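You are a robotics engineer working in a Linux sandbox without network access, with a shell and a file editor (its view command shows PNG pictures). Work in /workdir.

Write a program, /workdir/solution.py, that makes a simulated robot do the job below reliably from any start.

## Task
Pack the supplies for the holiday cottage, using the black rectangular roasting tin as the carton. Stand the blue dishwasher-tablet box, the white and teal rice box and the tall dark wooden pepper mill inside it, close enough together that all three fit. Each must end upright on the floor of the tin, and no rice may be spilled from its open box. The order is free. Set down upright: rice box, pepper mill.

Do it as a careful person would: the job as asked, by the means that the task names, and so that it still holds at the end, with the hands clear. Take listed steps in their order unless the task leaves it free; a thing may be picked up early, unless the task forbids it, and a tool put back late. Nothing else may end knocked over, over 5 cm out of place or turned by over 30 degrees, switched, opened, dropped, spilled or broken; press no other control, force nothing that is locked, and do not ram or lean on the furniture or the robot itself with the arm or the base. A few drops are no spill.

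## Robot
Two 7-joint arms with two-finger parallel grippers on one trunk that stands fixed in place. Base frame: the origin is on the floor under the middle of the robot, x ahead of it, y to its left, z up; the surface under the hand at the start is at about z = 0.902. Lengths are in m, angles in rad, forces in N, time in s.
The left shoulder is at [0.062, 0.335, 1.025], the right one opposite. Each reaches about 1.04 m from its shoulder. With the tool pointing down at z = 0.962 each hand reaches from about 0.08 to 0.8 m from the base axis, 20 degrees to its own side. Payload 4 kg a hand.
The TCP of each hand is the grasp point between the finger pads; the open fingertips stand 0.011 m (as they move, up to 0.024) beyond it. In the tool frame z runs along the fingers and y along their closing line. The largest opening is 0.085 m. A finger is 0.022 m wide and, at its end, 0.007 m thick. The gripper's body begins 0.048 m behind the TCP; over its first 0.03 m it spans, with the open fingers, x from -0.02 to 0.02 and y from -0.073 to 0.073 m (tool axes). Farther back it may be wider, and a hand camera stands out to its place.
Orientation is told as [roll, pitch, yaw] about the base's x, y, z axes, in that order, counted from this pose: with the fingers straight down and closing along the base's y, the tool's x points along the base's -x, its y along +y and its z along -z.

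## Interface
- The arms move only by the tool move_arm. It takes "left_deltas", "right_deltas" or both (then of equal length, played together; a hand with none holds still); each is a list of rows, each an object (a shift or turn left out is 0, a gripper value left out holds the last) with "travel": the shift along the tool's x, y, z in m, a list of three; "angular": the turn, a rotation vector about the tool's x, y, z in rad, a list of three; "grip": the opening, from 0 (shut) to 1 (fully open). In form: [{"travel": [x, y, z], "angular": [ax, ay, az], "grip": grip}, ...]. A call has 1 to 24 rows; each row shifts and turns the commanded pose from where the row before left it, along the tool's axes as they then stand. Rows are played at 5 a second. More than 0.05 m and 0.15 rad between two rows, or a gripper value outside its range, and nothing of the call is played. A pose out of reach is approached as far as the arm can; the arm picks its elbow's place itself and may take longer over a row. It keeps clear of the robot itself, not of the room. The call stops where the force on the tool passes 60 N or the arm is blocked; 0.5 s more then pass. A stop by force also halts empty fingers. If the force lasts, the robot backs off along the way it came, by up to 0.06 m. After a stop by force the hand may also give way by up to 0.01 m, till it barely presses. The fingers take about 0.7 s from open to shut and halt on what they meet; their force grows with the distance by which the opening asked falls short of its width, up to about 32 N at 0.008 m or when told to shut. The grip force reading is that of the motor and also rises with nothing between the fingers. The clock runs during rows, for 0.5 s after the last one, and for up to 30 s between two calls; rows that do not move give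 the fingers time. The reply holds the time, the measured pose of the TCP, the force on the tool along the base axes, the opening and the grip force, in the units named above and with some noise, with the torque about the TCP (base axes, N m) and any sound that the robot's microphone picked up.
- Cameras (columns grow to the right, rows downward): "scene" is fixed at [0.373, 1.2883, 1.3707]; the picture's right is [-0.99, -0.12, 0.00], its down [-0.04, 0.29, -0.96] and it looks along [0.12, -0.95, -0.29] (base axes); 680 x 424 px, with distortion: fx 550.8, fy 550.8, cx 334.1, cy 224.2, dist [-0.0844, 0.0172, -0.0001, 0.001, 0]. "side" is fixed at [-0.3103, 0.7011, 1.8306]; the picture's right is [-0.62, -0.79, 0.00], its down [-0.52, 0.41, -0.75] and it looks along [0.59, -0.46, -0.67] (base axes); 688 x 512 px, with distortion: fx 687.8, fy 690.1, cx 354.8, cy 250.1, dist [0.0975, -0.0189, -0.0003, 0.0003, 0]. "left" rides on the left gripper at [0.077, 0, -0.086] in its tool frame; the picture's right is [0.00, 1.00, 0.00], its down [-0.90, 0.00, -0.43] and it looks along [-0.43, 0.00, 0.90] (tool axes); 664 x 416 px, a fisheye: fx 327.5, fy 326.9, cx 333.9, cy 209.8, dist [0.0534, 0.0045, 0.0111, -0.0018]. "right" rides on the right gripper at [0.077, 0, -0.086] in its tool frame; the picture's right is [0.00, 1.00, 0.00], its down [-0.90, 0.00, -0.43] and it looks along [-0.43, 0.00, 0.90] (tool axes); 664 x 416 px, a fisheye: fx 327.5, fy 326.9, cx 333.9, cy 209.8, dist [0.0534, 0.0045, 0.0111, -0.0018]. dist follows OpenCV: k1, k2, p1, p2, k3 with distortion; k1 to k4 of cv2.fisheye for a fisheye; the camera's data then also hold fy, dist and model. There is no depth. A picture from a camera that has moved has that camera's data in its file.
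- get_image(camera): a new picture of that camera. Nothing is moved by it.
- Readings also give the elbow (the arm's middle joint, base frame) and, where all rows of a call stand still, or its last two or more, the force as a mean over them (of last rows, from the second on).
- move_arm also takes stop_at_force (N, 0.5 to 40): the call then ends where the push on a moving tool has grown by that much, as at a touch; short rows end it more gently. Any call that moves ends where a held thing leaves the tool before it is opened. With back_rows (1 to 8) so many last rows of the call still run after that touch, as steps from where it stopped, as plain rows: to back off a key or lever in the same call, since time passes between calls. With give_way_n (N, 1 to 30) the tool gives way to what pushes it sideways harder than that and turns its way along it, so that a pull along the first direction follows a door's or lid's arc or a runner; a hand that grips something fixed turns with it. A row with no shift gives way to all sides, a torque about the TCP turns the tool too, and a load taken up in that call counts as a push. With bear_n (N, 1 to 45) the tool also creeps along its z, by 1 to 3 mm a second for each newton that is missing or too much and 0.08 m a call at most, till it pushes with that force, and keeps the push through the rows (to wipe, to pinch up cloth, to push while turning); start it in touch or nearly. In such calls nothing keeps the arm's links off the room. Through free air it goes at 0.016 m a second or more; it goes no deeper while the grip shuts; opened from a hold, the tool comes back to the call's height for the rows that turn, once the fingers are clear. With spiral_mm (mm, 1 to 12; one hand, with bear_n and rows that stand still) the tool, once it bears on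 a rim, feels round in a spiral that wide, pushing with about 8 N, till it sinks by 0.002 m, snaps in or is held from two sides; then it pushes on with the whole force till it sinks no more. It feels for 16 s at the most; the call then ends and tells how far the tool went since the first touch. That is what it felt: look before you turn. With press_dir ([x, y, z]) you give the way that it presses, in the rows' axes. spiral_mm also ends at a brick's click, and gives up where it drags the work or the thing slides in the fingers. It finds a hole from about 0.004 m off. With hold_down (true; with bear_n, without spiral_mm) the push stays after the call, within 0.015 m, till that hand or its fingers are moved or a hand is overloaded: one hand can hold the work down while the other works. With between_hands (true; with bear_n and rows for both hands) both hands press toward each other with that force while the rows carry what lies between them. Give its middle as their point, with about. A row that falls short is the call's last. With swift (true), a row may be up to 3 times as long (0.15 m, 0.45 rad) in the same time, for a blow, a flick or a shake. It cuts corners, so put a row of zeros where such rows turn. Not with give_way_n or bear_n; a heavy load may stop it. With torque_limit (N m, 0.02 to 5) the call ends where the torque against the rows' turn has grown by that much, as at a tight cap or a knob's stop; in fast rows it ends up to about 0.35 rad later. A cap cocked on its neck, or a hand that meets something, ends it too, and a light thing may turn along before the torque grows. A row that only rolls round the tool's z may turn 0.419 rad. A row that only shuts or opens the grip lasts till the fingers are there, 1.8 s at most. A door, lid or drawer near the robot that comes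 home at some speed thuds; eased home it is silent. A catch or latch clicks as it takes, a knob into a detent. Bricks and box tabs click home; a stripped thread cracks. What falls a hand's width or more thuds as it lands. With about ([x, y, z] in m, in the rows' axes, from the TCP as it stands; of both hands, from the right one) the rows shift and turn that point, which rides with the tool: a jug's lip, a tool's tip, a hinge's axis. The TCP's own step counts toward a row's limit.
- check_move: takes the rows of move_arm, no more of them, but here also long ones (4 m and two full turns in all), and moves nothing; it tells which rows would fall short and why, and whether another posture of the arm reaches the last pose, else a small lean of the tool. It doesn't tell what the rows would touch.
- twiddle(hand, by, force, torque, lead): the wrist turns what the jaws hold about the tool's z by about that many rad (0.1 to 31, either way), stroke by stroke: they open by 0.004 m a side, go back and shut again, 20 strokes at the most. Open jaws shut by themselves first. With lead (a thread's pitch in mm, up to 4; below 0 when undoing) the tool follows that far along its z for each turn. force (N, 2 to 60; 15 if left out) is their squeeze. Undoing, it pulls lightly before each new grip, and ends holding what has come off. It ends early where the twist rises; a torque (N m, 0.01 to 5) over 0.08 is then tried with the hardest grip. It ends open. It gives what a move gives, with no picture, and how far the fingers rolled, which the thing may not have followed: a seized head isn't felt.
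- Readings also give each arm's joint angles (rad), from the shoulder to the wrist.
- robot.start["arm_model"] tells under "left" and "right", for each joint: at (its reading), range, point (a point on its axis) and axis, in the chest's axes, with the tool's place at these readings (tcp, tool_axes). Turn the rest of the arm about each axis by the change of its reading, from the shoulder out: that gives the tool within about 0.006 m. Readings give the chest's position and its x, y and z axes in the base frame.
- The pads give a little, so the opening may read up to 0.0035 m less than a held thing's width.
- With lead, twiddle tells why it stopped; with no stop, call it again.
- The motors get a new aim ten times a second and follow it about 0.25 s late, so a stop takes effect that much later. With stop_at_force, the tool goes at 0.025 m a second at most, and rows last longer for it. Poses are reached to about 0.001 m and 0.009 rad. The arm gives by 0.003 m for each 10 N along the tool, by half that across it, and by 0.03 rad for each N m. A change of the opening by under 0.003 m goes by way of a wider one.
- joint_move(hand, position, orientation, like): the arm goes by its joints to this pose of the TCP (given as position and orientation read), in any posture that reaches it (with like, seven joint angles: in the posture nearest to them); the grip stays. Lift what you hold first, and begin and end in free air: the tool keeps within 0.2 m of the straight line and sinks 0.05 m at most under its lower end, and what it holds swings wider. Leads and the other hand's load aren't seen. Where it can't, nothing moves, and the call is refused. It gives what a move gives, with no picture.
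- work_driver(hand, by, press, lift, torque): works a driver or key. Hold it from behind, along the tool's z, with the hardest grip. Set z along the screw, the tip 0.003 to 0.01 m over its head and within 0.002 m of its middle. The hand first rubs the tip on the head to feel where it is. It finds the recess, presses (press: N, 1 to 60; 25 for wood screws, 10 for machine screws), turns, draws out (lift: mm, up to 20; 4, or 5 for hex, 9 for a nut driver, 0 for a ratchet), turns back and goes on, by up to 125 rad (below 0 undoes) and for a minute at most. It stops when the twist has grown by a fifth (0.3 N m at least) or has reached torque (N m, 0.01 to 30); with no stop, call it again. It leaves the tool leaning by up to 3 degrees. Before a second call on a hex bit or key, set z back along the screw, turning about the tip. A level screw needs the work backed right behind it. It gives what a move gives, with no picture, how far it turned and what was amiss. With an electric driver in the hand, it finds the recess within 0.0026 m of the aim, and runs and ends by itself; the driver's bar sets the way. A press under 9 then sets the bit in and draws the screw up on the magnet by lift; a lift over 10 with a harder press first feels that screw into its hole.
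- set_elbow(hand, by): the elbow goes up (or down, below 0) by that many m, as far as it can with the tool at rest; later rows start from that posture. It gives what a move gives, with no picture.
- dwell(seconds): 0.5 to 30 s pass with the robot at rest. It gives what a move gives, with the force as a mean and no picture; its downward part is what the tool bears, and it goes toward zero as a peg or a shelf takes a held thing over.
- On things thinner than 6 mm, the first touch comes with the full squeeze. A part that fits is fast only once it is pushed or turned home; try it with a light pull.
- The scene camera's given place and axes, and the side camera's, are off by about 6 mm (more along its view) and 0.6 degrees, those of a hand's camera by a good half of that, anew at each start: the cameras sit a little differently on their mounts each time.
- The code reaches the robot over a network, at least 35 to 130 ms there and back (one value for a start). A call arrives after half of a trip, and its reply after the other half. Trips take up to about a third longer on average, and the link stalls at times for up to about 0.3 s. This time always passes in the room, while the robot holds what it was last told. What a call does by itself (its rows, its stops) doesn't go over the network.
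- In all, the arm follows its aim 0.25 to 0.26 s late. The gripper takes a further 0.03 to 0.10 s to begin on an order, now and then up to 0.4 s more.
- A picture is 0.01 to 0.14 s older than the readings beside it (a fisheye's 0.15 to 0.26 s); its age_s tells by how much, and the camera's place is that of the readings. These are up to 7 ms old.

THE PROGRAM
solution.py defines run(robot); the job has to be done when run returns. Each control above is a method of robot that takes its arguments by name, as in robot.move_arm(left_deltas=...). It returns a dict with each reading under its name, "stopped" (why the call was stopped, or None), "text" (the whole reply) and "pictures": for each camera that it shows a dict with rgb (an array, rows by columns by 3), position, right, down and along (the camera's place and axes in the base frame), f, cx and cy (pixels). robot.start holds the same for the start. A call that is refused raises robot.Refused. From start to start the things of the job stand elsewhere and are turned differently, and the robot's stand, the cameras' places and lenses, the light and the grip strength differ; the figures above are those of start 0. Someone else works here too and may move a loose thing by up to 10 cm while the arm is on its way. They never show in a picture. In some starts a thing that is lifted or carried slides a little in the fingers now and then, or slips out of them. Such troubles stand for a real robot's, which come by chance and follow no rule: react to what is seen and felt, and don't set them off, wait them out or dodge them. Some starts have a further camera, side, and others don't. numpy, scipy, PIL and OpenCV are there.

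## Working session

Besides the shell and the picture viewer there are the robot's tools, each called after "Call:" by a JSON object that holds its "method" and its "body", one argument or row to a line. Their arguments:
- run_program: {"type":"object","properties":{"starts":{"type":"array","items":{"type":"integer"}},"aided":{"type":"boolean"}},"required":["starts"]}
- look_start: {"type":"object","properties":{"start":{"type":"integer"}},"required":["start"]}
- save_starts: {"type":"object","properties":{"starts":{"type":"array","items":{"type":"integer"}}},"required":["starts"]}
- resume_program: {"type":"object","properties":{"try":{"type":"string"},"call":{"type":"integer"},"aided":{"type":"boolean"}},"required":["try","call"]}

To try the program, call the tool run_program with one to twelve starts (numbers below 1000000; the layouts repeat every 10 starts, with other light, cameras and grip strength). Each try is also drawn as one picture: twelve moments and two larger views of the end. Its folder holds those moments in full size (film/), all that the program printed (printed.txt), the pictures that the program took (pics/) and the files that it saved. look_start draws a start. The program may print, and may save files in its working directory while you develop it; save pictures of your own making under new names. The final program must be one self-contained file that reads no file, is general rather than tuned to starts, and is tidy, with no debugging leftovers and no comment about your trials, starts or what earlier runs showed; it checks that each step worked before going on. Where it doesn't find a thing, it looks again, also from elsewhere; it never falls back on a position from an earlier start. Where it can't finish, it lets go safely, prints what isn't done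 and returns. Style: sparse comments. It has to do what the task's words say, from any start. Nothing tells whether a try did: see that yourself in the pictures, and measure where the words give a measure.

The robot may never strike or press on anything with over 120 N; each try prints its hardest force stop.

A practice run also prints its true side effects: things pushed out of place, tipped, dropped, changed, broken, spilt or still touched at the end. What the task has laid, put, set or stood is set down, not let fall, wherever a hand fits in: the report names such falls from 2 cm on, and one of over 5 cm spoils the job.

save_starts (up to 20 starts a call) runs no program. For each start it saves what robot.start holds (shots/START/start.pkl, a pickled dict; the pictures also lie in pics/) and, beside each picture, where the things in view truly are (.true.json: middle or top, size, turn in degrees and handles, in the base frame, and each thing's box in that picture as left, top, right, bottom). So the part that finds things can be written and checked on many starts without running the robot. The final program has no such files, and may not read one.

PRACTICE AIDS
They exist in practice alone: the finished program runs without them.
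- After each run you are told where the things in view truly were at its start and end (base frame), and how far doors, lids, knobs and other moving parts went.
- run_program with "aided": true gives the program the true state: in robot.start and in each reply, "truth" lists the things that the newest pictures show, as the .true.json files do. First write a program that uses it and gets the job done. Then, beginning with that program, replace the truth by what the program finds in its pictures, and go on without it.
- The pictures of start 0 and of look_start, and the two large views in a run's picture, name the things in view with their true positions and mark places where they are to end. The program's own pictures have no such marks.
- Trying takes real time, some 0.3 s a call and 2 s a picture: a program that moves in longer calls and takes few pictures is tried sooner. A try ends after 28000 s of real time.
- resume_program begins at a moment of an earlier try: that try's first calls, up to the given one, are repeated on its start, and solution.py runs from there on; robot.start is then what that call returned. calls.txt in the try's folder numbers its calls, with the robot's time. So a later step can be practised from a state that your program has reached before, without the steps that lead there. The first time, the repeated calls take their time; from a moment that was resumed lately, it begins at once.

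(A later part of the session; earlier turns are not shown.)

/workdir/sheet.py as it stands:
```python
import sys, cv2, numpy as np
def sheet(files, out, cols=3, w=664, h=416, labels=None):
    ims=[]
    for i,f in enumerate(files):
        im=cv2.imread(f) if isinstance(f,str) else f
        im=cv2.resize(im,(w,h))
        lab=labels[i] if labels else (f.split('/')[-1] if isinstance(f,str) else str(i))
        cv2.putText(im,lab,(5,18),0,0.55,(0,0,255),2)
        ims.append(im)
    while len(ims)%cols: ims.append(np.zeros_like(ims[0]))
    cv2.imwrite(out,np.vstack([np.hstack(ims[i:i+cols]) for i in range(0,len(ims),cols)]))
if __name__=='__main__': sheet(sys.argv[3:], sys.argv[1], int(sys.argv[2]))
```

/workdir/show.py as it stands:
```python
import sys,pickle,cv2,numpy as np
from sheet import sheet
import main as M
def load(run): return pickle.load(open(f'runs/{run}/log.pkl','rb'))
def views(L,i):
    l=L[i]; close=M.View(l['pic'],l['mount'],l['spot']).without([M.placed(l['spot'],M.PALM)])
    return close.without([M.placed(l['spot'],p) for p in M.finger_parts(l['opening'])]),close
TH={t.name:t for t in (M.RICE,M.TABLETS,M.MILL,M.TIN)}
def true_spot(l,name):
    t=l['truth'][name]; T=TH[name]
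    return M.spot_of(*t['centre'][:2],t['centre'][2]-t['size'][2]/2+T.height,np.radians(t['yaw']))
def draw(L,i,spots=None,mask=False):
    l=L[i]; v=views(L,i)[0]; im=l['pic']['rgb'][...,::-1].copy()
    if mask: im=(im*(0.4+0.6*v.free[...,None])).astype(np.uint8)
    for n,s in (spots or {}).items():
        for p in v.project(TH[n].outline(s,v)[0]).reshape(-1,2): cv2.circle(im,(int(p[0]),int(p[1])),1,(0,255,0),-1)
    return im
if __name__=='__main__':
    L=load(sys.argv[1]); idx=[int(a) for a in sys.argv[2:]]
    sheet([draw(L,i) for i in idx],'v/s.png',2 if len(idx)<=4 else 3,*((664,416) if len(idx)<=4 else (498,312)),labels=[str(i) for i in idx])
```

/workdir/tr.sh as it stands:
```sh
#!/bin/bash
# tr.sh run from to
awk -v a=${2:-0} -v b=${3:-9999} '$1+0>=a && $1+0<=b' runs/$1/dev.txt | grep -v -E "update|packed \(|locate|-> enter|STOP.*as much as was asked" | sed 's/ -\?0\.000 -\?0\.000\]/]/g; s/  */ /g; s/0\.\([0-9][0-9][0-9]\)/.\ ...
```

```bash
cd /workdir; ./tr.sh 007_start7 300 414 | grep -v -E " go .*off m"; python - <<'E'
from show import *
L=load('007_start3'); L7=load('007_start7'); L0=load('006_start0')
def sp(l): return {l['held']:true_spot(l,l['held'])} if l['held'] else {}
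ims=[draw(L,21,{'rice box':true_spot(L[21],'rice box')},True)]
for i,l in enumerate(L0):
    print(i,l['held'],l['spot'].round(2)) if i>=24 and l['held'] else None
for i in (25,39,40,50,51): ims.append(draw(L0,i,{'roasting tin':L0[i]['spots']['roasting tin']},True))
sheet(ims,'v/s.png',2)
E
```

```text
 302.6 grip .0350 -> o.0447 g19.3 F[-0.7, 0.0, -0.1]
 302.6 look #48
 302.6 fit pepper mill 0.71 [.821 .482 1.123 .002 -.000 .001] ERR u-0.8 v1.3 z-0.2 a0.0 tilt0
 302.6 -> pick True
 304.4 look #49
 304.4 fit pepper mill 0.66 [.821 .482 1.122 -.006 .002 .001] ERR u-1.2 v-0.4 z-0.7 a0.0 tilt1 [0.61, 0.61, 0.64, 0.66]
 304.4 carry slide [.665 .000 21.636 .000]
 304.4 let_go () 
 304.4 lower ([.821 .481 1.121 -.006]) 
 306.0 STOP stopped in row 3 (left hand): the force on the tool changed by as much []
 306.0 go left [.821 .481 1.074 -.006 -.749 .000] 3 off [-.344 .133 24.899 -1.362 4 2] m5.2 F[-0.1, 0.8, 0.1] o.0441 g18.7
 306.0 -> lower -.000
 306.0 release () 
 307.3 grip .0550 -> o.0553 g0.0 F[0.1, -0.4, 0.8]
 313.8 look #50
 313.8 fit pepper mill 1.00 [.820 .484 1.121 -.006] ERR u-0.6 v0.8 z-1.3 a0.0 tilt0
 317.1 look #51
 317.1 fit roasting tin 0.99 [.444 .414 .970 .160] ERR u0.1 v1.0 z-0.8 a0.1 tilt0
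 317.1 fit rice box 1.00 [.353 .401 1.074 -1.418] ERR u-1.4 v-2.5 z-6.3 a-0.3 tilt0
 317.1 fit tablet box 0.92 [.476 .389 1.081 .165] ERR u2.5 v-1.7 z-3.2 a0.4 tilt0
 317.1 -> packed False
 320.5 look #52
 320.5 fit pepper mill 1.00 [.820 .483 1.121 -.006] ERR u-0.5 v0.5 z-1.2 a0.0 tilt0
 320.5 to_tin (pepper mill) 
 320.5 pick (pepper mill, [.820 .483 1.121 .000], [.000 .000 -.045 .000 -.750 .000], .062) 
 329.0 look #53
 329.0 fit pepper mill 1.00 [.820 .484 1.121 .000] ERR u-0.6 v0.6 z-0.8 a0.0 tilt0
 337.0 grip .0350 -> o.0448 g18.9 F[0.0, -0.1, 0.2]
 337.0 look #54
 337.0 fit pepper mill 0.71 [.820 .484 1.123 -.008 -.000 -.002] ERR u-0.7 v0.7 z-0.1 a0.0 tilt0
 337.0 -> pick True
 338.9 TRUTH pepper mill [.823, .483, 1.001] -89.0 0
 338.9 look #55
 338.9 fit pepper mill 0.71 [.821 .484 1.142 .000 -.005 -.004] ERR u-2.3 v0.6 z-0.2 a0.0 tilt0 [0.7, 0.71, 0.71, 0.71]
 338.9 carry slide [.129 .000 .438 .000]
 338.9 enter (pepper mill, [.820 .484 1.121 .000]) 
 342.0 TRUTH pepper mill [.822, .484, 1.132] -89.0 0
 342.0 look #56
 342.0 fit pepper mill 0.75 [.821 .484 1.273 .002 -.002 -.002] ERR u-1.5 v0.4 z0.1 a0.0 tilt0 [0.75, 0.72, 0.72, 0.72]
 342.0 carry slide [.024 .000 -.317 .000]
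 346.3 TRUTH pepper mill [.569, .475, 1.128] -112.0 2
 346.3 go left [.570 .475 1.227 -.390 -.752 -.000] off [1.215 -1.506 2.117 -5.247 3 5] m7.9 F[-0.2, 0.2, -2.7] o.0441 g18.7
 346.3 look #57
 346.3 fit pepper mill 0.69 [.564 .476 1.271 -.392 .003 .004] ERR u-4.7 v1.5 z1.8 a0.0 tilt2 [0.69, 0.66, 0.66, 0.64]
 346.3 carry slide [7.323 .000 3.869 .000]
 346.3 fit roasting tin 0.00 [.443 .414 .970 .153] ERR u-1.2 v1.1 z-0.8 a-0.2 tilt0
 346.3 fit roasting tin 0.00 [.443 .414 .970 .153] ERR u-1.2 v1.1 z-0.8 a-0.2 tilt0 [0.0, 0.0, 0.0, 0.0]
 350.6 TRUTH pepper mill [0.5, .463, 1.127] -163.0 4
 350.6 look #58
 350.6 fit pepper mill 0.81 [.498 .471 1.270 -1.284 .002 -.001] ERR u-2.4 v8.3 z1.9 a0.0 tilt4 [0.79, 0.79, 0.81, 0.35]
 350.6 carry slide [13.671 .000 6.396 .000]
 350.6 lower ([.501 .464 1.125 -1.290]) 
 356.3 TRUTH pepper mill [.501, .459, 1.014] -163.0 2
 358.0 TRUTH pepper mill [.501, .459, 1.002] -163.0 2
 360.3 TRUTH pepper mill [.501, .459, .988] -163.0 1
 360.3 STOP stopped in row 9 (left hand): the force on the tool changed by as much []
 360.3 go left [.504 .451 1.062 -1.290 -.752 .000] 3 off [-.473 .830 29.289 -1.247 1 -2] m4.4 F[0.6, -0.1, -2.5] o.0434 g21.8
 360.3 -> lower .004
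 360.3 release () 
 361.7 grip .0550 -> o.0546 g0.2 F[-0.2, 0.1, -0.4]
 370.3 look #59
 370.3 fit roasting tin 0.00 [.445 .414 .970 .160] ERR u0.7 v0.8 z-0.4 a0.2 tilt0
 370.3 fit roasting tin 0.83 [.463 .417 .971 .162] ERR u19.8 v1.0 z0.0 a0.3 tilt0 [0.0, 0.83, 0.8, 0.72]
 370.3 fit rice box 0.58 [.374 .404 1.074 -1.430] ERR u-1.2 v18.3 z-5.6 a-0.9 tilt0
 370.3 fit rice box 1.00 [.353 .401 1.074 -1.418] ERR u-1.4 v-2.7 z-5.7 a-0.2 tilt0 [0.56, 0.83, 1.0, 0.7]
 370.3 fit tablet box 0.68 [.493 .392 1.082 .173] ERR u-14.7 v-1.9 z-2.7 a0.9 tilt0
 370.3 fit tablet box 0.78 [.446 .385 1.084 .158] ERR u32.9 v-1.7 z-0.2 a0.0 tilt0 [0.68, 0.74, 0.78, 0.65]
 370.3 fit pepper mill 0.20 [.525 .468 1.130 -1.291] ERR u23.8 v11.0 z4.4 a0.0 tilt0
 370.3 fit pepper mill 0.81 [.500 .457 1.130 -1.291] ERR u-1.5 v0.1 z3.9 a0.0 tilt0 [0.22, 0.81, 0.71, 0.19]
 374.8 look #60
 374.8 fit tablet box 0.70 [.494 .392 1.081 .173] ERR u-15.1 v-2.0 z-3.1 a0.9 tilt0
 374.8 fit tablet box 0.97 [.476 .389 1.084 .165] ERR u2.6 v-1.6 z-1.0 a0.4 tilt0 [0.68, 0.97, 0.75, 0.69]
 374.8 -> packed False
 374.8 to_tin (pepper mill) 
 374.8 pick (pepper mill, [.500 .457 1.130 -1.288], [.000 .000 -.045 .000 -.600 .000], .062) 
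 386.9 look #61
 386.9 fit pepper mill 0.95 [.500 .458 1.129 -1.288] ERR u-0.5 v0.9 z3.3 a0.0 tilt0
 394.9 grip .0350 -> o.0448 g18.9 F[-0.5, 0.2, -0.3]
 394.9 look #62
 394.9 fit pepper mill 0.98 [.502 .458 1.127 -1.285] ERR u-0.4 v0.9 z-0.4 a0.0 tilt0
 394.9 -> pick True
 396.8 TRUTH pepper mill [0.5, .457, 1.006] -164.0 0
 396.8 look #63
 396.8 fit pepper mill 1.00 [.500 .458 1.146 -1.294] ERR u0.2 v1.5 z-1.0 a0.0 tilt0 [1.0, 1.0, 0.89, 0.89]
 396.8 carry slide [-.017 .000 .603 .000]
 399.0 TRUTH pepper mill [0.52, .465, 1.003] -163.0 0
 399.0 look #64
 399.0 fit pepper mill 1.00 [.520 .466 1.144 -1.283 .001 .002] ERR u0.1 v1.3 z0.4 a0.0 tilt0 [1.0, 1.0, 0.89, 0.89]
 399.0 carry slide [.012 .000 .054 .000]
 399.0 let_go () 
 399.0 lower ([.520 .467 1.130 -1.283]) 
 402.1 TRUTH pepper mill [0.52, .465, .986] -163.0 0
 402.1 STOP stopped in row 10 (left hand): the force on the tool changed by as muc []
 402.1 go left [.520 .467 1.058 -1.283 -.595 .000] 3 off [-.639 -.333 24.634 -1.121 0 1] m4.9 F[0.1, 0.7, -0.3] o.0448 g18.9
 402.1 -> lower -.000
 402.1 release () 
 403.4 grip .0550 -> o.0556 g0.1 F[0.8, -0.2, -0.3]
 411.9 look #65
 411.9 fit roasting tin 0.85 [.463 .417 .971 .161] ERR u19.7 v0.9 z0.5 a0.2 tilt0
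 411.9 fit rice box 0.98 [.353 .401 1.074 -1.416] ERR u-1.5 v-2.9 z-5.6 a-0.1 tilt0
 411.9 fit tablet box 0.98 [.476 .389 1.083 .165] ERR u2.3 v-1.6 z-1.8 a0.5 tilt0
 411.9 fit pepper mill 1.00 [.518 .465 1.129 -1.284] ERR u-1.4 v0.2 z2.7 a0.0 tilt0
 411.9 -> packed True
 411.9 -> packed False
 411.9 pack (rice box) 
 413.9 look #66
 413.9 fit roasting tin 0.85 [.463 .417 .971 .162] ERR u19.8 v0.8 z0.7 a0.3 tilt0
 413.9 fit rice box 1.00 [.353 .401 1.074 -1.411] ERR u-1.2 v-3.1 z-5.6 a0.1 tilt0
 413.9 fit tablet box 0.97 [.477 .389 1.083 .162] ERR u2.3 v-1.6 z-1.2 a0.3 tilt0
 413.9 fit pepper mill 0.99 [.518 .465 1.128 -1.284] ERR u-1.4 v0.1 z2.4 a0.0 tilt0
 413.9 -> packed False
 413.9 to_tin (rice box) 
 413.9 box_grasp rice box (.389, [.353 .401 1.074 -1.411], [-.035 .000 -.032 .000 -.200 .000], .062)
 413.9 pick (rice box, [.353 .401 1.074 -1.411], [-.035 .000 -.032 .000 -.200 .000], .062) 
24 rice box [ 0.34  0.15  1.14 -1.57 -0.2   0.  ]
25 rice box [ 0.34  0.39  1.14 -1.57 -0.19  0.  ]
26 rice box [ 0.34  0.39  1.13 -1.57 -0.19 -0.01]
31 tablet box [ 0.61 -0.29  1.08 -1.38 -0.2  -0.01]
32 tablet box [ 0.35 -0.3   1.07 -1.57 -0.2   0.  ]
33 tablet box [ 0.34 -0.02  1.08 -1.57 -0.2   0.  ]
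39 tablet box [ 0.35 -0.03  1.08 -1.56 -0.2  -0.  ]
40 tablet box [ 0.34  0.15  1.08 -1.56 -0.2  -0.  ]
41 tablet box [ 0.34  0.15  1.14 -1.57 -0.2   0.  ]
42 tablet box [ 0.46  0.21  1.14 -0.   -0.2   0.  ]
43 tablet box [ 0.46  0.36  1.14  0.   -0.2  -0.  ]
49 pepper mill [ 0.77  0.43  1.1   0.01 -0.6   0.  ]
50 pepper mill [ 0.77  0.43  1.23 -0.   -0.6  -0.  ]
51 pepper mill [ 0.56  0.43  1.23 -0.55 -0.6  -0.  ]
52 pepper mill [ 0.49  0.43  1.23 -1.45 -0.59  0.04]
```

View /workdir/v/s.png

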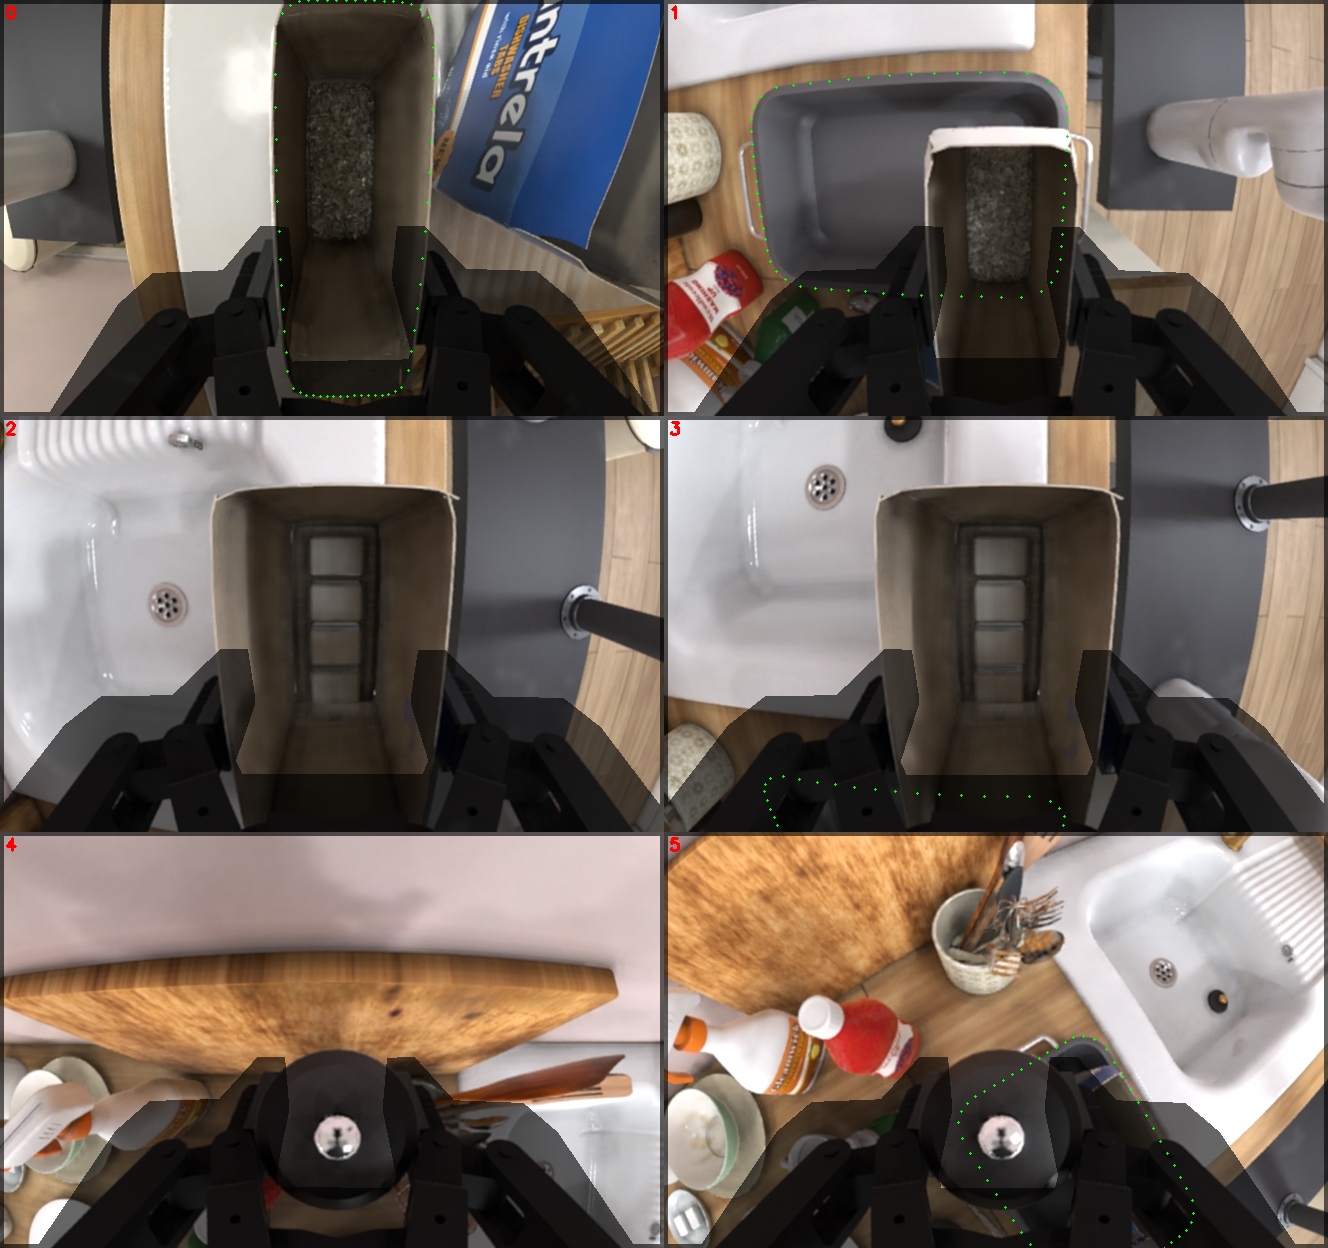

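```bash
cd /workdir; for s in 1 2 4 5 6 8 9; do echo == $s; ./tr.sh 007_start$s | grep -E "pick|GONE|let_go|grip .0(42|65|35|39|62|32)|STOP|-> lower|carry +slide \[(-?[2-9]|-?[0-9][0-9]|[^ ]+ [^ ]+ -?([2-9]|[0-9][0-9]))" | grep -v -E "pick True|as much|as mu" | cut -c1-125; done
```

```text
== 1
 77.2 pick (rice box, [.580 -.303 1.073 -.203], [.000 .000 -.032 .000 -.200 .000], .062) 
 95.9 grip .0425 -> o.0476 g11.3 F[0.1, -0.1, -0.4]
 97.3 grip .0395 -> o.0472 g19.5 F[0.1, 1.0, 0.6]
 112.6 -> lower -.003
 133.4 pick (rice box, [.447 -.022 1.084 -1.572], [.000 .000 -.032 .000 -.200 .000], .062) 
 152.6 grip .0425 -> o.0477 g10.0 F[0.3, -0.3, -0.5]
 154.0 grip .0395 -> o.0473 g19.4 F[0.0, -0.2, 0.6]
 176.8 -> lower .001
 192.6 pick (tablet box, [.689 -.262 1.078 1.573], [.000 .000 -.032 .000 -.200 .000], .085) 
 213.2 grip .0650 -> o.0711 g12.4 F[-0.5, 0.5, 2.0]
 214.4 grip .0620 -> o.0707 g20.1 F[-0.5, -0.1, 0.1]
 221.2 carry slide [.240 .000 5.250 .000]
 225.6 carry slide [.370 .000 4.913 .000]
 228.8 -> lower -.000
 247.5 pick (tablet box, [.445 -.021 1.090 4.713], [.000 .000 -.032 .000 -.200 .000], .085) 
 266.4 grip .0650 -> o.0711 g12.6 F[0.5, 0.2, 3.2]
 267.6 grip .0620 -> o.0709 g19.4 F[0.7, -0.1, 2.3]
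 280.6 carry slide [.788 .000 7.347 .000]
 284.4 carry slide [.964 .000 23.728 .000]
 290.8 -> lower .002
 304.5 pick (pepper mill, [.872 .480 1.123 .000], [.000 .000 -.045 .000 -.900 .000], .062) 
 321.6 grip .0350 -> o.0445 g18.1 F[0.7, 0.0, 2.5]
 326.2 STOP stopped in row 8 (left hand): the held thing left the tool; the comman []
 327.9 carry GONE slide [.423 .000 -.206 .000]
 338.4 pick (pepper mill, [.876 .478 1.126 .000], [.000 .000 -.045 .000 -.900 .000], .062) 
 355.2 grip .0350 -> o.0446 g17.8 F[-0.2, -0.5, 0.2]
 368.9 carry slide [-1.266 .000 3.149 .000]
 379.5 -> lower -.001
== 2
 79.5 pick (rice box, [.502 -.343 1.074 -1.413], [-.018 .000 -.032 .000 -.200 .000], .062) 
 100.1 grip .0425 -> o.0472 g17.5 F[-0.2, -0.6, 0.6]
 114.1 -> lower -.000
 134.6 pick (rice box, [.398 -.023 1.083 -1.585], [.000 .000 -.032 .000 -.200 .000], .062) 
 153.8 grip .0425 -> o.047 g17.4 F[-0.6, -0.1, 2.2]
 175.8 -> lower .002
 191.1 pick (tablet box, [.640 -.328 1.079 .662], [.000 .000 -.032 .000 -.200 .000], .085) 
 210.6 grip .0650 -> o.071 g22.9 F[0.7, -0.7, 2.7]
 226.2 -> lower .000
 244.4 pick (tablet box, [.397 -.021 1.089 4.709], [.000 .000 -.032 .000 -.200 .000], .085) 
 263.3 grip .0650 -> o.0713 g17.7 F[0.5, 0.5, 2.4]
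 280.4 carry slide [-.682 .000 3.732 .000]
 287.1 -> lower .003
 301.1 pick (pepper mill, [.822 .431 1.123 .000], [.000 .000 -.045 .000 -.750 .000], .062) 
 318.2 grip .0350 -> o.0449 g24.5 F[0.6, 0.2, -0.6]
 323.7 carry slide [2.698 .000 2.835 .000]
 327.9 carry slide [3.067 .000 2.683 .000]
 332.2 carry slide [3.081 .000 5.561 .000]
 342.9 -> lower -.001
== 4
 74.7 pick (rice box, [.440 -.275 1.074 1.569], [.000 .000 -.032 .000 -.200 .000], .062) 
 94.9 grip .0425 -> o.0479 g11.7 F[0.9, 0.8, -0.5]
 96.1 grip .0395 -> o.0479 g19.3 F[0.2, -0.2, 0.3]
 108.9 -> lower -.000
 126.5 pick (rice box, [.344 -.022 1.083 4.714], [.000 .000 -.032 .000 -.200 .000], .062) 
 144.5 grip .0425 -> o.0473 g11.6 F[1.0, 0.4, 0.3]
 145.7 grip .0395 -> o.0473 g20.1 F[0.1, -0.5, 0.1]
 166.8 -> lower .002
 181.6 pick (tablet box, [.560 -.273 1.078 1.332], [.000 .000 -.032 .000 -.200 .000], .085) 
 200.8 grip .0650 -> o.0715 g15.6 F[1.1, -1.0, 2.2]
 215.1 -> lower -.003
 232.7 pick (tablet box, [.347 -.021 1.088 4.728], [.000 .000 -.032 .000 -.200 .000], .085) 
 251.2 grip .0650 -> o.0709 g12.1 F[0.6, 0.0, -0.1]
 252.4 grip .0620 -> o.0708 g19.6 F[0.9, 0.5, 0.9]
 275.3 -> lower .004
 288.6 pick (pepper mill, [.771 .481 1.123 .000], [.000 .000 -.045 .000 -.650 .000], .062) 
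 304.9 grip .0350 -> o.0448 g18.2 F[-0.8, -0.8, 1.9]
 318.1 carry slide [-.410 .000 3.330 .000]
 328.7 -> lower -.002
== 5
 74.9 pick (rice box, [.506 -.353 1.074 .010], [.000 .000 -.032 .000 -.200 .000], .062) 
 93.2 grip .0425 -> o.0471 g18.2 F[0.3, 0.4, 0.6]
 109.3 -> lower .000
 127.1 pick (rice box, [.346 -.019 1.083 4.719], [.000 .000 -.032 .000 -.200 .000], .062) 
 145.8 grip .0425 -> o.0475 g17.3 F[-1.5, 0.8, 1.8]
 167.3 -> lower .002
 182.3 pick (tablet box, [.562 -.233 1.078 -.217], [.000 .000 -.032 .000 -.200 .000], .085) 
 200.3 grip .0650 -> o.0707 g18.3 F[-0.8, 0.1, 1.5]
 214.4 -> lower .001
 234.9 pick (tablet box, [.344 -.020 1.088 -1.571], [.000 .000 -.032 .000 -.200 .000], .085) 
 253.2 grip .0650 -> o.0708 g18.8 F[0.4, 0.1, 2.6]
 276.9 -> lower .004
 290.9 pick (pepper mill, [.772 .432 1.122 .000], [.000 .000 -.045 .000 -.600 .000], .062) 
 307.8 grip .0350 -> o.0449 g33.9 F[-1.0, 0.6, 2.6]
 331.7 -> lower .001
== 6
 75.7 pick (rice box, [.441 -.275 1.076 -1.575], [.000 .000 -.012 .000 -.080 .000], .062) 
 96.7 grip .0425 -> o.0473 g16.1 F[0.0, -1.1, 2.3]
 110.5 -> lower .000
 131.6 pick (rice box, [.346 -.022 1.084 -1.565], [.000 .000 -.032 .000 -.200 .000], .062) 
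 151.0 grip .0425 -> o.0471 g15.8 F[-0.4, -0.5, 0.4]
 174.2 -> lower .001
 189.7 pick (tablet box, [.528 -.243 1.080 1.437], [.000 .000 -.032 .000 -.200 .000], .085) 
 209.9 grip .0650 -> o.0707 g23.0 F[1.4, 0.5, 3.1]
 223.7 -> lower .002
 242.3 pick (tablet box, [.346 -.023 1.089 4.712], [.000 .000 -.032 .000 -.200 .000], .085) 
 261.1 grip .0650 -> o.0708 g23.1 F[0.2, 0.2, 0.1]
 285.4 -> lower .004
 299.6 pick (pepper mill, [.772 .481 1.123 .000], [.000 .000 -.045 .000 -.650 .000], .062) 
 316.9 grip .0350 -> o.0451 g22.5 F[-0.7, -0.3, 0.7]
 341.4 -> lower .001
== 8
 75.7 pick (rice box, [.491 -.326 1.075 1.571], [.000 .000 -.032 .000 -.200 .000], .062) 
 96.2 grip .0425 -> o.0474 g15.4 F[-0.3, -0.5, 0.2]
 109.9 -> lower -.001
 127.8 pick (rice box, [.399 -.022 1.084 4.713], [.000 .000 -.032 .000 -.200 .000], .062) 
 146.6 grip .0425 -> o.0474 g14.9 F[0.0, -0.6, 0.7]
 168.4 -> lower .002
 183.3 pick (tablet box, [.612 -.253 1.079 -.226], [.000 .000 -.032 .000 -.200 .000], .085) 
 201.6 grip .0650 -> o.071 g16.3 F[-0.6, 0.5, 2.0]
 216.4 -> lower -.001
 236.6 pick (tablet box, [.398 -.020 1.089 -1.576], [.000 .000 -.032 .000 -.200 .000], .085) 
 255.1 grip .0650 -> o.0707 g17.2 F[-0.9, -0.2, 0.9]
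 257.1 carry slide [1.469 .000 19.181 .000]
 257.1 let_go () 
 258.6 -> lower .004
 275.1 pick (tablet box, [.397 -.019 1.090 -1.566], [.000 .000 -.032 .000 -.200 .000], .085) 
 293.9 grip .0650 -> o.0708 g18.9 F[1.0, 0.2, 0.1]
 301.9 carry slide [-.132 .000 3.391 .000]
 306.7 carry slide [.025 .000 2.633 .000]
 310.4 carry slide [-.008 .000 2.879 .000]
 317.4 -> lower .002
 331.0 pick (pepper mill, [.823 .431 1.124 .000], [.000 .000 -.045 .000 -.750 .000], .062) 
 347.9 grip .0350 -> o.0449 g27.1 F[0.9, -0.2, 0.3]
 350.5 carry slide [-1.195 .000 2.781 .000]
 350.5 let_go () 
 352.2 -> lower .000
 366.8 pick (pepper mill, [.824 .433 1.122 .000], [.000 .000 -.045 .000 -.750 .000], .062) 
 383.9 grip .0350 -> o.0448 g26.5 F[-1.3, 0.8, 1.2]
 408.3 -> lower -.002
== 9
 74.2 pick (rice box, [.540 -.325 1.076 1.569], [.000 .000 -.032 .000 -.200 .000], .062) 
 94.2 grip .0425 -> o.0474 g18.5 F[1.2, 0.2, 1.6]
 107.5 -> lower .002
 125.3 pick (rice box, [.445 -.022 1.084 4.713], [.000 .000 -.032 .000 -.200 .000], .062) 
 144.0 grip .0425 -> o.0471 g18.2 F[0.4, -0.5, 1.3]
 146.0 carry slide [-4.251 .000 2.546 .000]
 146.0 let_go () 
 147.4 -> lower .003
 163.7 pick (rice box, [.443 -.025 1.085 -1.576], [.000 .000 -.032 .000 -.200 .000], .062) 
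 182.6 grip .0425 -> o.0472 g17.7 F[1.0, -0.1, 0.1]
 203.9 -> lower .002
 219.1 pick (tablet box, [.697 -.336 1.081 -.478], [.000 .000 -.032 .000 -.200 .000], .085) 
 237.3 grip .0650 -> o.0709 g19.5 F[-1.5, -1.7, 2.5]
 244.3 carry slide [-.179 .000 7.363 .000]
 249.4 carry slide [-.511 .000 12.639 .000]
 249.4 let_go () 
 251.8 -> lower .003
 271.8 pick (tablet box, [.448 -.023 1.089 -1.572], [.000 .000 -.032 .000 -.200 .000], .085) 
 290.3 grip .0650 -> o.0709 g19.3 F[0.5, 1.2, 2.2]
 295.7 carry slide [-.029 .000 5.639 .000]
 298.2 carry slide [-.313 .000 6.084 .000]
 302.9 carry slide [.264 .000 11.558 .000]
 306.8 carry slide [.408 .000 11.207 .000]
 313.9 -> lower .002
 327.4 pick (pepper mill, [.872 .430 1.121 .000], [.000 .000 -.045 .000 -.850 .000], .062) 
 344.3 grip .0350 -> o.0448 g37.3 F[0.2, 0.3, -0.5]
 367.9 -> lower .004
```

```bash
cd /workdir; python - <<'E'
import json,glob
for s in range(20):
    f=sorted(glob.glob(f'shots/{s}/**/*.true.json',recursive=True)); T={}
    for g in f:
        d=json.load(open(g)); d=d if isinstance(d,list) else d.get('things',d)
        for t in d:
            if 'centre' in t: T[t['name']]=t
    print(s,[(n[:9],T[n]['centre'][:2],T[n]['yaw']) for n in ('roasting tin','pepper mill','dish rack','mug','washing-up liquid') if n in T])
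E
```

```text
0 [('roasting ', [0.43, 0.39], 0.0), ('pepper mi', [0.772, 0.431], -90.0), ('mug', [0.42, 0.62], 110.0), ('washing-u', [0.685, 0.515], -55.0)]
1 [('roasting ', [0.53, 0.44], 0.0), ('pepper mi', [0.872, 0.481], -90.0)]
2 [('roasting ', [0.48, 0.39], 0.0), ('pepper mi', [0.822, 0.431], -90.0), ('mug', [0.47, 0.62], 110.0)]
3 [('roasting ', [0.48, 0.39], 0.0), ('pepper mi', [0.822, 0.431], -90.0)]
4 [('roasting ', [0.43, 0.44], 0.0), ('pepper mi', [0.772, 0.481], -90.0)]
5 [('roasting ', [0.43, 0.39], 0.0), ('pepper mi', [0.772, 0.431], -90.0), ('mug', [0.42, 0.62], 110.0), ('washing-u', [0.685, 0.515], -55.0)]
6 [('roasting ', [0.43, 0.44], 0.0), ('pepper mi', [0.772, 0.481], -90.0)]
7 [('roasting ', [0.444, 0.413], 9.0), ('pepper mi', [0.822, 0.481], -90.0), ('mug', [0.47, 0.67], 110.0)]
8 [('roasting ', [0.48, 0.39], 0.0), ('pepper mi', [0.822, 0.431], -90.0)]
9 [('roasting ', [0.53, 0.39], 0.0), ('pepper mi', [0.872, 0.431], -90.0), ('mug', [0.52, 0.62], 110.0), ('washing-u', [0.785, 0.515], -55.0)]
10 [('roasting ', [0.43, 0.39], 0.0), ('pepper mi', [0.772, 0.431], -90.0), ('mug', [0.42, 0.62], 110.0)]
11 [('roasting ', [0.53, 0.44], 0.0), ('pepper mi', [0.872, 0.481], -90.0)]
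12 [('roasting ', [0.48, 0.39], 0.0), ('pepper mi', [0.822, 0.431], -90.0), ('mug', [0.47, 0.62], 110.0)]
13 [('roasting ', [0.48, 0.39], 0.0), ('pepper mi', [0.822, 0.431], -90.0), ('mug', [0.47, 0.62], 110.0), ('washing-u', [0.735, 0.515], -55.0)]
14 [('roasting ', [0.43, 0.44], 0.0), ('pepper mi', [0.772, 0.481], -90.0), ('mug', [0.42, 0.67], 110.0)]
15 [('roasting ', [0.43, 0.39], 0.0), ('pepper mi', [0.772, 0.431], -90.0)]
16 [('roasting ', [0.43, 0.44], 0.0), ('pepper mi', [0.772, 0.481], -90.0), ('mug', [0.42, 0.67], 110.0)]
17 [('roasting ', [0.444, 0.413], 9.0), ('pepper mi', [0.822, 0.481], -90.0), ('mug', [0.47, 0.67], 110.0)]
18 [('roasting ', [0.48, 0.39], 0.0), ('pepper mi', [0.822, 0.431], -90.0)]
19 [('roasting ', [0.53, 0.39], 0.0), ('pepper mi', [0.872, 0.431], -90.0)]
```

```bash
cd /workdir; ./tr.sh 007_start1 262 345 | grep -v "look #"; ./tr.sh 007_start8 347 354; ./tr.sh 007_start9 143 150
```

```text
 264.8 go left [.444 -.020 1.059 -1.569 -.200 .000] 3 off m7.4 F[0.0, 0.3, -0.1] o.0851 g0.0
 266.4 grip .0650 -> o.0711 g12.6 F[0.5, 0.2, 3.2]
 267.6 grip .0620 -> o.0709 g19.4 F[0.7, -0.1, 2.3]
 267.6 fit tablet box 0.94 [.443 -.020 1.091 -1.571 .012 .004] ERR u3.2 v-2.1 z1.6 a0.0 tilt0
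 267.6 -> pick True
 269.7 TRUTH tablet box [.442, -.019, 1.02] -90.0 0
 269.7 go left [.444 -.019 1.080 -1.569 -.204 -.000] off [-2.323 -1.699 -.200 .059 -0 2] m6.9 F[0.2, -0.5, -1.2] o.0709 g19.5
 269.7 fit tablet box 0.90 [.440 -.022 1.111 -1.570 .009 .002] ERR u2.8 v-1.6 z1.3 a0.0 tilt0 [0.9, 0.9, 0.9, 0.9]
 269.7 carry slide [.002 .000 .094 .000]
 273.3 TRUTH tablet box [.447, .152, 1.018] -90.0 0
 273.3 go left [.445 .151 1.078 -1.571 -.204 .000] off [2.200 -.446 -.003 3.204 5 -5] m7.0 F[-0.4, 0.7, -1.2] o.0709 g19.6
 273.3 fit tablet box 0.99 [.446 .149 1.109 -1.570 .013 -.005] ERR u2.7 v-1.3 z1.3 a0.0 tilt0 [0.93, 0.99, 0.93, 0.64]
 273.3 carry slide [.087 .000 .397 .000]
 273.3 enter (tablet box, [.445 .150 1.089 -1.571]) 
 275.9 TRUTH tablet box [.445, .154, 1.083] -90.0 0
 275.9 go left [.445 .151 1.142 -1.571 -.204 .000] off m5.0 F[1.0, 0.0, -1.8] o.0709 g19.3
 275.9 fit tablet box 0.96 [.443 .152 1.173 -1.567 -.000 -.003] ERR u2.1 v-2.0 z0.9 a0.2 tilt0 [0.96, 0.96, 0.96, 0.57]
 275.9 carry slide [.039 .000 .565 .000]
 280.6 TRUTH tablet box [.558, .257, 1.076] 0.0 0
 280.6 go left [.559 .258 1.142 .000 -.204 .000] off m6.1 F[0.4, -0.2, -1.9] o.0709 g19.1
 280.6 fit tablet box 0.93 [.560 .254 1.167 .002 .009 .002] ERR u2.2 v-2.5 z1.8 a0.1 tilt0 [0.93, 0.93, 0.93, 0.93]
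 280.6 carry slide [.788 .000 7.347 .000]
 280.6 fit roasting tin 0.00 [.531 .437 .971 .001] ERR u0.8 v-2.7 z0.6 a0.1 tilt0
 280.6 fit roasting tin 0.00 [.531 .437 .971 .001] ERR u0.8 v-2.9 z0.7 a0.1 tilt0 [0.0, 0.0, 0.0, 0.0]
 284.4 TRUTH tablet box [.556, 0.41, 1.066] 0.0 0
 284.4 go left [.560 .408 1.149 .000 -.204 .000] off m5.8 F[-0.1, 0.6, -2.2] o.0664 g8.6
 284.4 fit tablet box 0.98 [.559 .407 1.157 .001 .009 -.002] ERR u2.6 v-3.3 z1.6 a0.1 tilt0 [0.83, 0.98, 0.98, 0.98]
 284.4 carry slide [.964 .000 23.728 .000]
 284.4 lower ([.560 .408 1.085 .000]) 
 288.4 TRUTH tablet box [.558, .408, 1.012] 0.0 0
 288.4 go left [.560 .408 1.096 .000 -.204 .000] 3 off m7.6 F[-0.1, -0.5, -1.5] o.0664 g8.6
 290.8 TRUTH tablet box [.558, .408, .996] 0.0 0
 290.8 STOP stopped in row 9 (left hand): the force on the tool changed by as much []
 290.8 go left [.560 .408 1.053 .000 -.204 .000] 3 off [-.435 -1.152 26.869 1.327 -4 0] m8.9 F[0.1, 0.2, -0.6] o.0664 g8.6
 290.8 -> lower .002
 290.8 release () 
 292.3 grip .0810 -> o.0806 g0.1 F[-0.7, -1.1, 0.5]
 295.1 go left [.560 .406 1.155 .002 -.208 .001] off m5.7 F[0.2, 0.0, -1.4] o.0806 g0.0
 297.2 go left [.561 .407 1.270 .002 -.208 .000] off m1.2 F[0.1, 0.6, -0.2] o.0806 g0.1
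 299.2 go left [.487 .429 1.270 .236 -.445 .000] off [-2.475 -.379 .600 -3.321 5 2] m5.8 F[0.5, 0.3, 0.6] o.0849 g0.1
 299.2 fit roasting tin 1.00 [.531 .439 .971 -.000] ERR u0.8 v-0.9 z0.6 a-0.0 tilt0
 299.2 fit rice box 1.00 [.440 .440 1.075 -1.561] ERR u-1.6 v0.8 z-4.9 a-0.5 tilt0
 299.2 fit tablet box 0.86 [.561 .406 1.087 .007] ERR u3.4 v-1.7 z2.3 a0.4 tilt0
 299.2 -> packed True
 299.2 pack (pepper mill) 
 301.2 go left [.487 .429 1.270 .236 -.445 .000] off m5.8 F[0.1, 0.3, -0.3] o.0849 g0.0
 301.2 fit roasting tin 1.00 [.531 .439 .971 -.001] ERR u0.9 v-0.8 z0.2 a-0.0 tilt0
 301.2 fit rice box 1.00 [.440 .440 1.075 -1.565] ERR u-1.6 v1.0 z-5.1 a-0.6 tilt0
 301.2 fit tablet box 0.86 [.561 .406 1.087 .007] ERR u3.3 v-1.8 z2.3 a0.4 tilt0
 301.2 -> packed False
 304.5 go left [.786 .463 1.270 .187 -.745 .000] off m1.4 F[0.5, 0.6, -1.0] o.0849 g0.1
 304.5 fit pepper mill 1.00 [.872 .480 1.123 .000] ERR u0.0 v-1.4 z1.0 a0.0 tilt0
 304.5 to_tin (pepper mill) 
 304.5 pick (pepper mill, [.872 .480 1.123 .000], [.000 .000 -.045 .000 -.900 .000], .062) 
 306.6 go left [.842 .480 1.270 .000 -.900 .000] off m1.3 F[0.3, -0.5, 0.0] o.0849 g0.0
 313.2 go left [.842 .480 1.158 .000 -.900 .000] 5 off m4.4 F[-0.2, -0.4, 0.6] o.062 g0.0
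 313.2 fit pepper mill 1.00 [.872 .480 1.122 .000] ERR u-0.3 v-1.3 z0.4 a0.0 tilt0
 319.9 go left [.872 .480 1.077 .000 -.900 .000] 3 off m4.9 F[0.5, 0.5, -0.3] o.062 g0.1
 321.6 grip .0350 -> o.0445 g18.1 F[0.7, 0.0, 2.5]
 321.6 fit pepper mill 0.97 [.872 .479 1.123 .005 -.000 -.001] ERR u-0.3 v-1.9 z-0.2 a0.0 tilt0
 321.6 -> pick True
 323.6 TRUTH pepper mill [.873, .479, 1.001] -91.0 1
 323.6 go left [.873 .480 1.099 .000 -.896 .000] off m4.4 F[-0.1, -0.7, -1.9] o.0445 g17.7
 323.6 fit pepper mill 0.93 [.871 .477 1.143 -.002 .001 .001] ERR u-1.8 v-2.1 z0.7 a0.0 tilt1 [0.93, 0.93, 0.93, 0.22]
 323.6 carry slide [.423 .000 -.206 .000]
 323.6 enter (pepper mill, [.872 .480 1.122 .000]) 
 326.2 TRUTH pepper mill [0.88, 0.48, .983] -91.0 2
 326.2 STOP stopped in row 8 (left hand): the held thing left the tool; the comman []
 326.2 go left [.873 .480 1.229 .000 -.896 .000] off [1.477 -1.976 -22.694 -3.593 -1 4] m1.2 F[0.4, 0.3, 0.0] o.0347 g0.1
 327.9 grip .0590 -> o.059 g0.0 F[-0.1, 0.2, 0.1]
 327.9 carry GONE slide [.423 .000 -.206 .000]
 329.7 go left [.874 .477 1.270 -.004 -.919 .006] off [-.900 2.400 1.900 -2 7.653 -2.708] m0.4 F[-0.1, -0.3, 0.6] o.059 g0.0
 331.7 go left [.788 .462 1.270 .184 -.745 .000] off [.142 -2.384 -2 2.592 -5 4] m1.3 F[1.2, -0.4, -0.2] o.0847 g0.0
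 331.7 fit pepper mill 1.00 [.876 .478 1.126 -.000] ERR u-1.0 v-1.4 z4.1 a0.0 tilt0
 335.0 go left [.487 .429 1.270 .236 -.445 .000] off [-.129 -1.127 -2.300 -3.283 -4 0] m5.8 F[-0.5, 0.9, -0.1] o.0847 g0.0
 335.0 fit roasting tin 1.00 [.531 .439 .971 -.001] ERR u1.1 v-1.3 z0.3 a-0.0 tilt0
 335.0 fit rice box 1.00 [.440 .440 1.075 -1.565] ERR u-2.0 v0.8 z-5.1 a-0.6 tilt0
 335.0 fit tablet box 0.85 [.561 .406 1.087 .008] ERR u3.5 v-2.1 z2.1 a0.4 tilt0
 335.0 -> packed False
 338.4 go left [.790 .462 1.270 .183 -.745 .000] off m1.2 F[-0.1, -1.6, 0.0] o.0847 g0.0
 338.4 fit pepper mill 1.00 [.876 .478 1.126 -.000] ERR u-0.7 v-1.3 z3.6 a0.0 tilt0
 338.4 to_tin (pepper mill) 
 338.4 pick (pepper mill, [.876 .478 1.126 .000], [.000 .000 -.045 .000 -.900 .000], .062) 
 340.4 go left [.846 .478 1.270 .000 -.900 .000] off m1.1 F[-0.4, 0.8, 0.0] o.0847 g0.1
 347.9 grip .0350 -> o.0449 g27.1 F[0.9, -0.2, 0.3]
 347.9 look #54
 347.9 fit pepper mill 1.00 [.823 .430 1.124 .002 -.000 -.001] ERR u0.7 v-1.3 z0.8 a0.0 tilt0
 347.9 -> pick True
 350.5 go left [.823 .431 1.098 .000 -.747 .000] off m5.0 F[-0.2, 0.4, -0.4] o.0438 g32.6
 350.5 look #55
 350.5 fit pepper mill 0.93 [.824 .430 1.124 -.007 -.000 .007] ERR u0.6 v-2.3 z0.6 a0.0 tilt1 [0.87, 0.87, 0.86, 0.93]
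 350.5 carry slide [-1.195 .000 2.781 .000]
 350.5 let_go () 
 350.5 lower ([.823 .430 1.123 -.007]) 
 352.2 STOP stopped in row 3 (left hand): the force on the tool changed by as much []
 352.2 go left [.822 .430 1.073 -.007 -.747 .000] 3 off [.002 .261 25.001 -6.115 -2 9] m5.5 F[-0.1, -0.4, 0.5] o.0438 g32.2
 352.2 -> lower .000
 352.2 release () 
 353.6 grip .0550 -> o.0555 g0.1 F[-0.8, -0.5, 0.5]
 144.0 grip .0425 -> o.0471 g18.2 F[0.4, -0.5, 1.3]
 144.0 look #21
 144.0 fit rice box 1.00 [.443 -.021 1.085 -1.575 .014 .002] ERR u-1.3 v-2.2 z0.6 a-0.2 tilt0
 144.0 -> pick True
 146.0 go left [.444 -.022 1.073 -1.573 -.201 .000] off m6.9 F[-0.2, 0.7, 1.6] o.0471 g18.7
 146.0 look #22
 146.0 fit rice box 1.00 [.442 -.024 1.085 -1.576 .020 .002] ERR u-1.1 v-0.9 z0.9 a-0.3 tilt0 [1.0, 1.0, 0.96, 0.96]
 146.0 carry slide [-4.251 .000 2.546 .000]
 146.0 let_go () 
 146.0 lower ([.443 -.024 1.083 -1.570]) 
 147.4 STOP stopped in row 3 (left hand): the force on the tool changed by as much []
 147.4 go left [.443 -.021 1.046 -1.570 -.201 .000] 3 off [-.078 -.078 27.904 -.399 -0 2] m7.7 F[0.2, 1.0, -0.1] o.0471 g18.0
 147.4 -> lower .003
 147.4 release () 
 148.8 grip .0580 -> o.0577 g0.1 F[-1.0, 0.2, 0.3]
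```

```bash
cd /workdir; sed -i 's/s\/0\\.\\(/s\/\\b0\\.\\(/' tr.sh; cat tr.sh | tail -1; python - <<'E'
from show import *
L=load('007_start3'); L7=load('007_start7'); L0=load('006_start0')
ims=[draw(L0,42,{'roasting tin':L0[42]['spots']['roasting tin']}),draw(L0,43,{'roasting tin':L0[42]['spots']['roasting tin']}),draw(L0,52,{n:L0[52]['spots'][n] for n in ('roasting tin','tablet box')}),
 draw(L7,59,{'roasting tin':true_spot(L7[59],'roasting tin')}),draw(L7,55,{'pepper mill':L7[55]['spots']['pepper mill']}),draw(L7,58,{'pepper mill':L7[58]['spots']['pepper mill']})]
sheet(ims,'v/s.png',2)
E
```

```text
awk -v a=${2:-0} -v b=${3:-9999} '$1+0>=a && $1+0<=b' runs/$1/dev.txt | grep -v -E "update|packed \(|locate|-> enter|STOP.*as much as was asked" | sed 's/ -\?0\.000 -\?0\.000\]/]/g; s/  */ /g; s/\b0\.\([0-9][0-9][0-9]\)/.\1/g' | cut -c1-170
```

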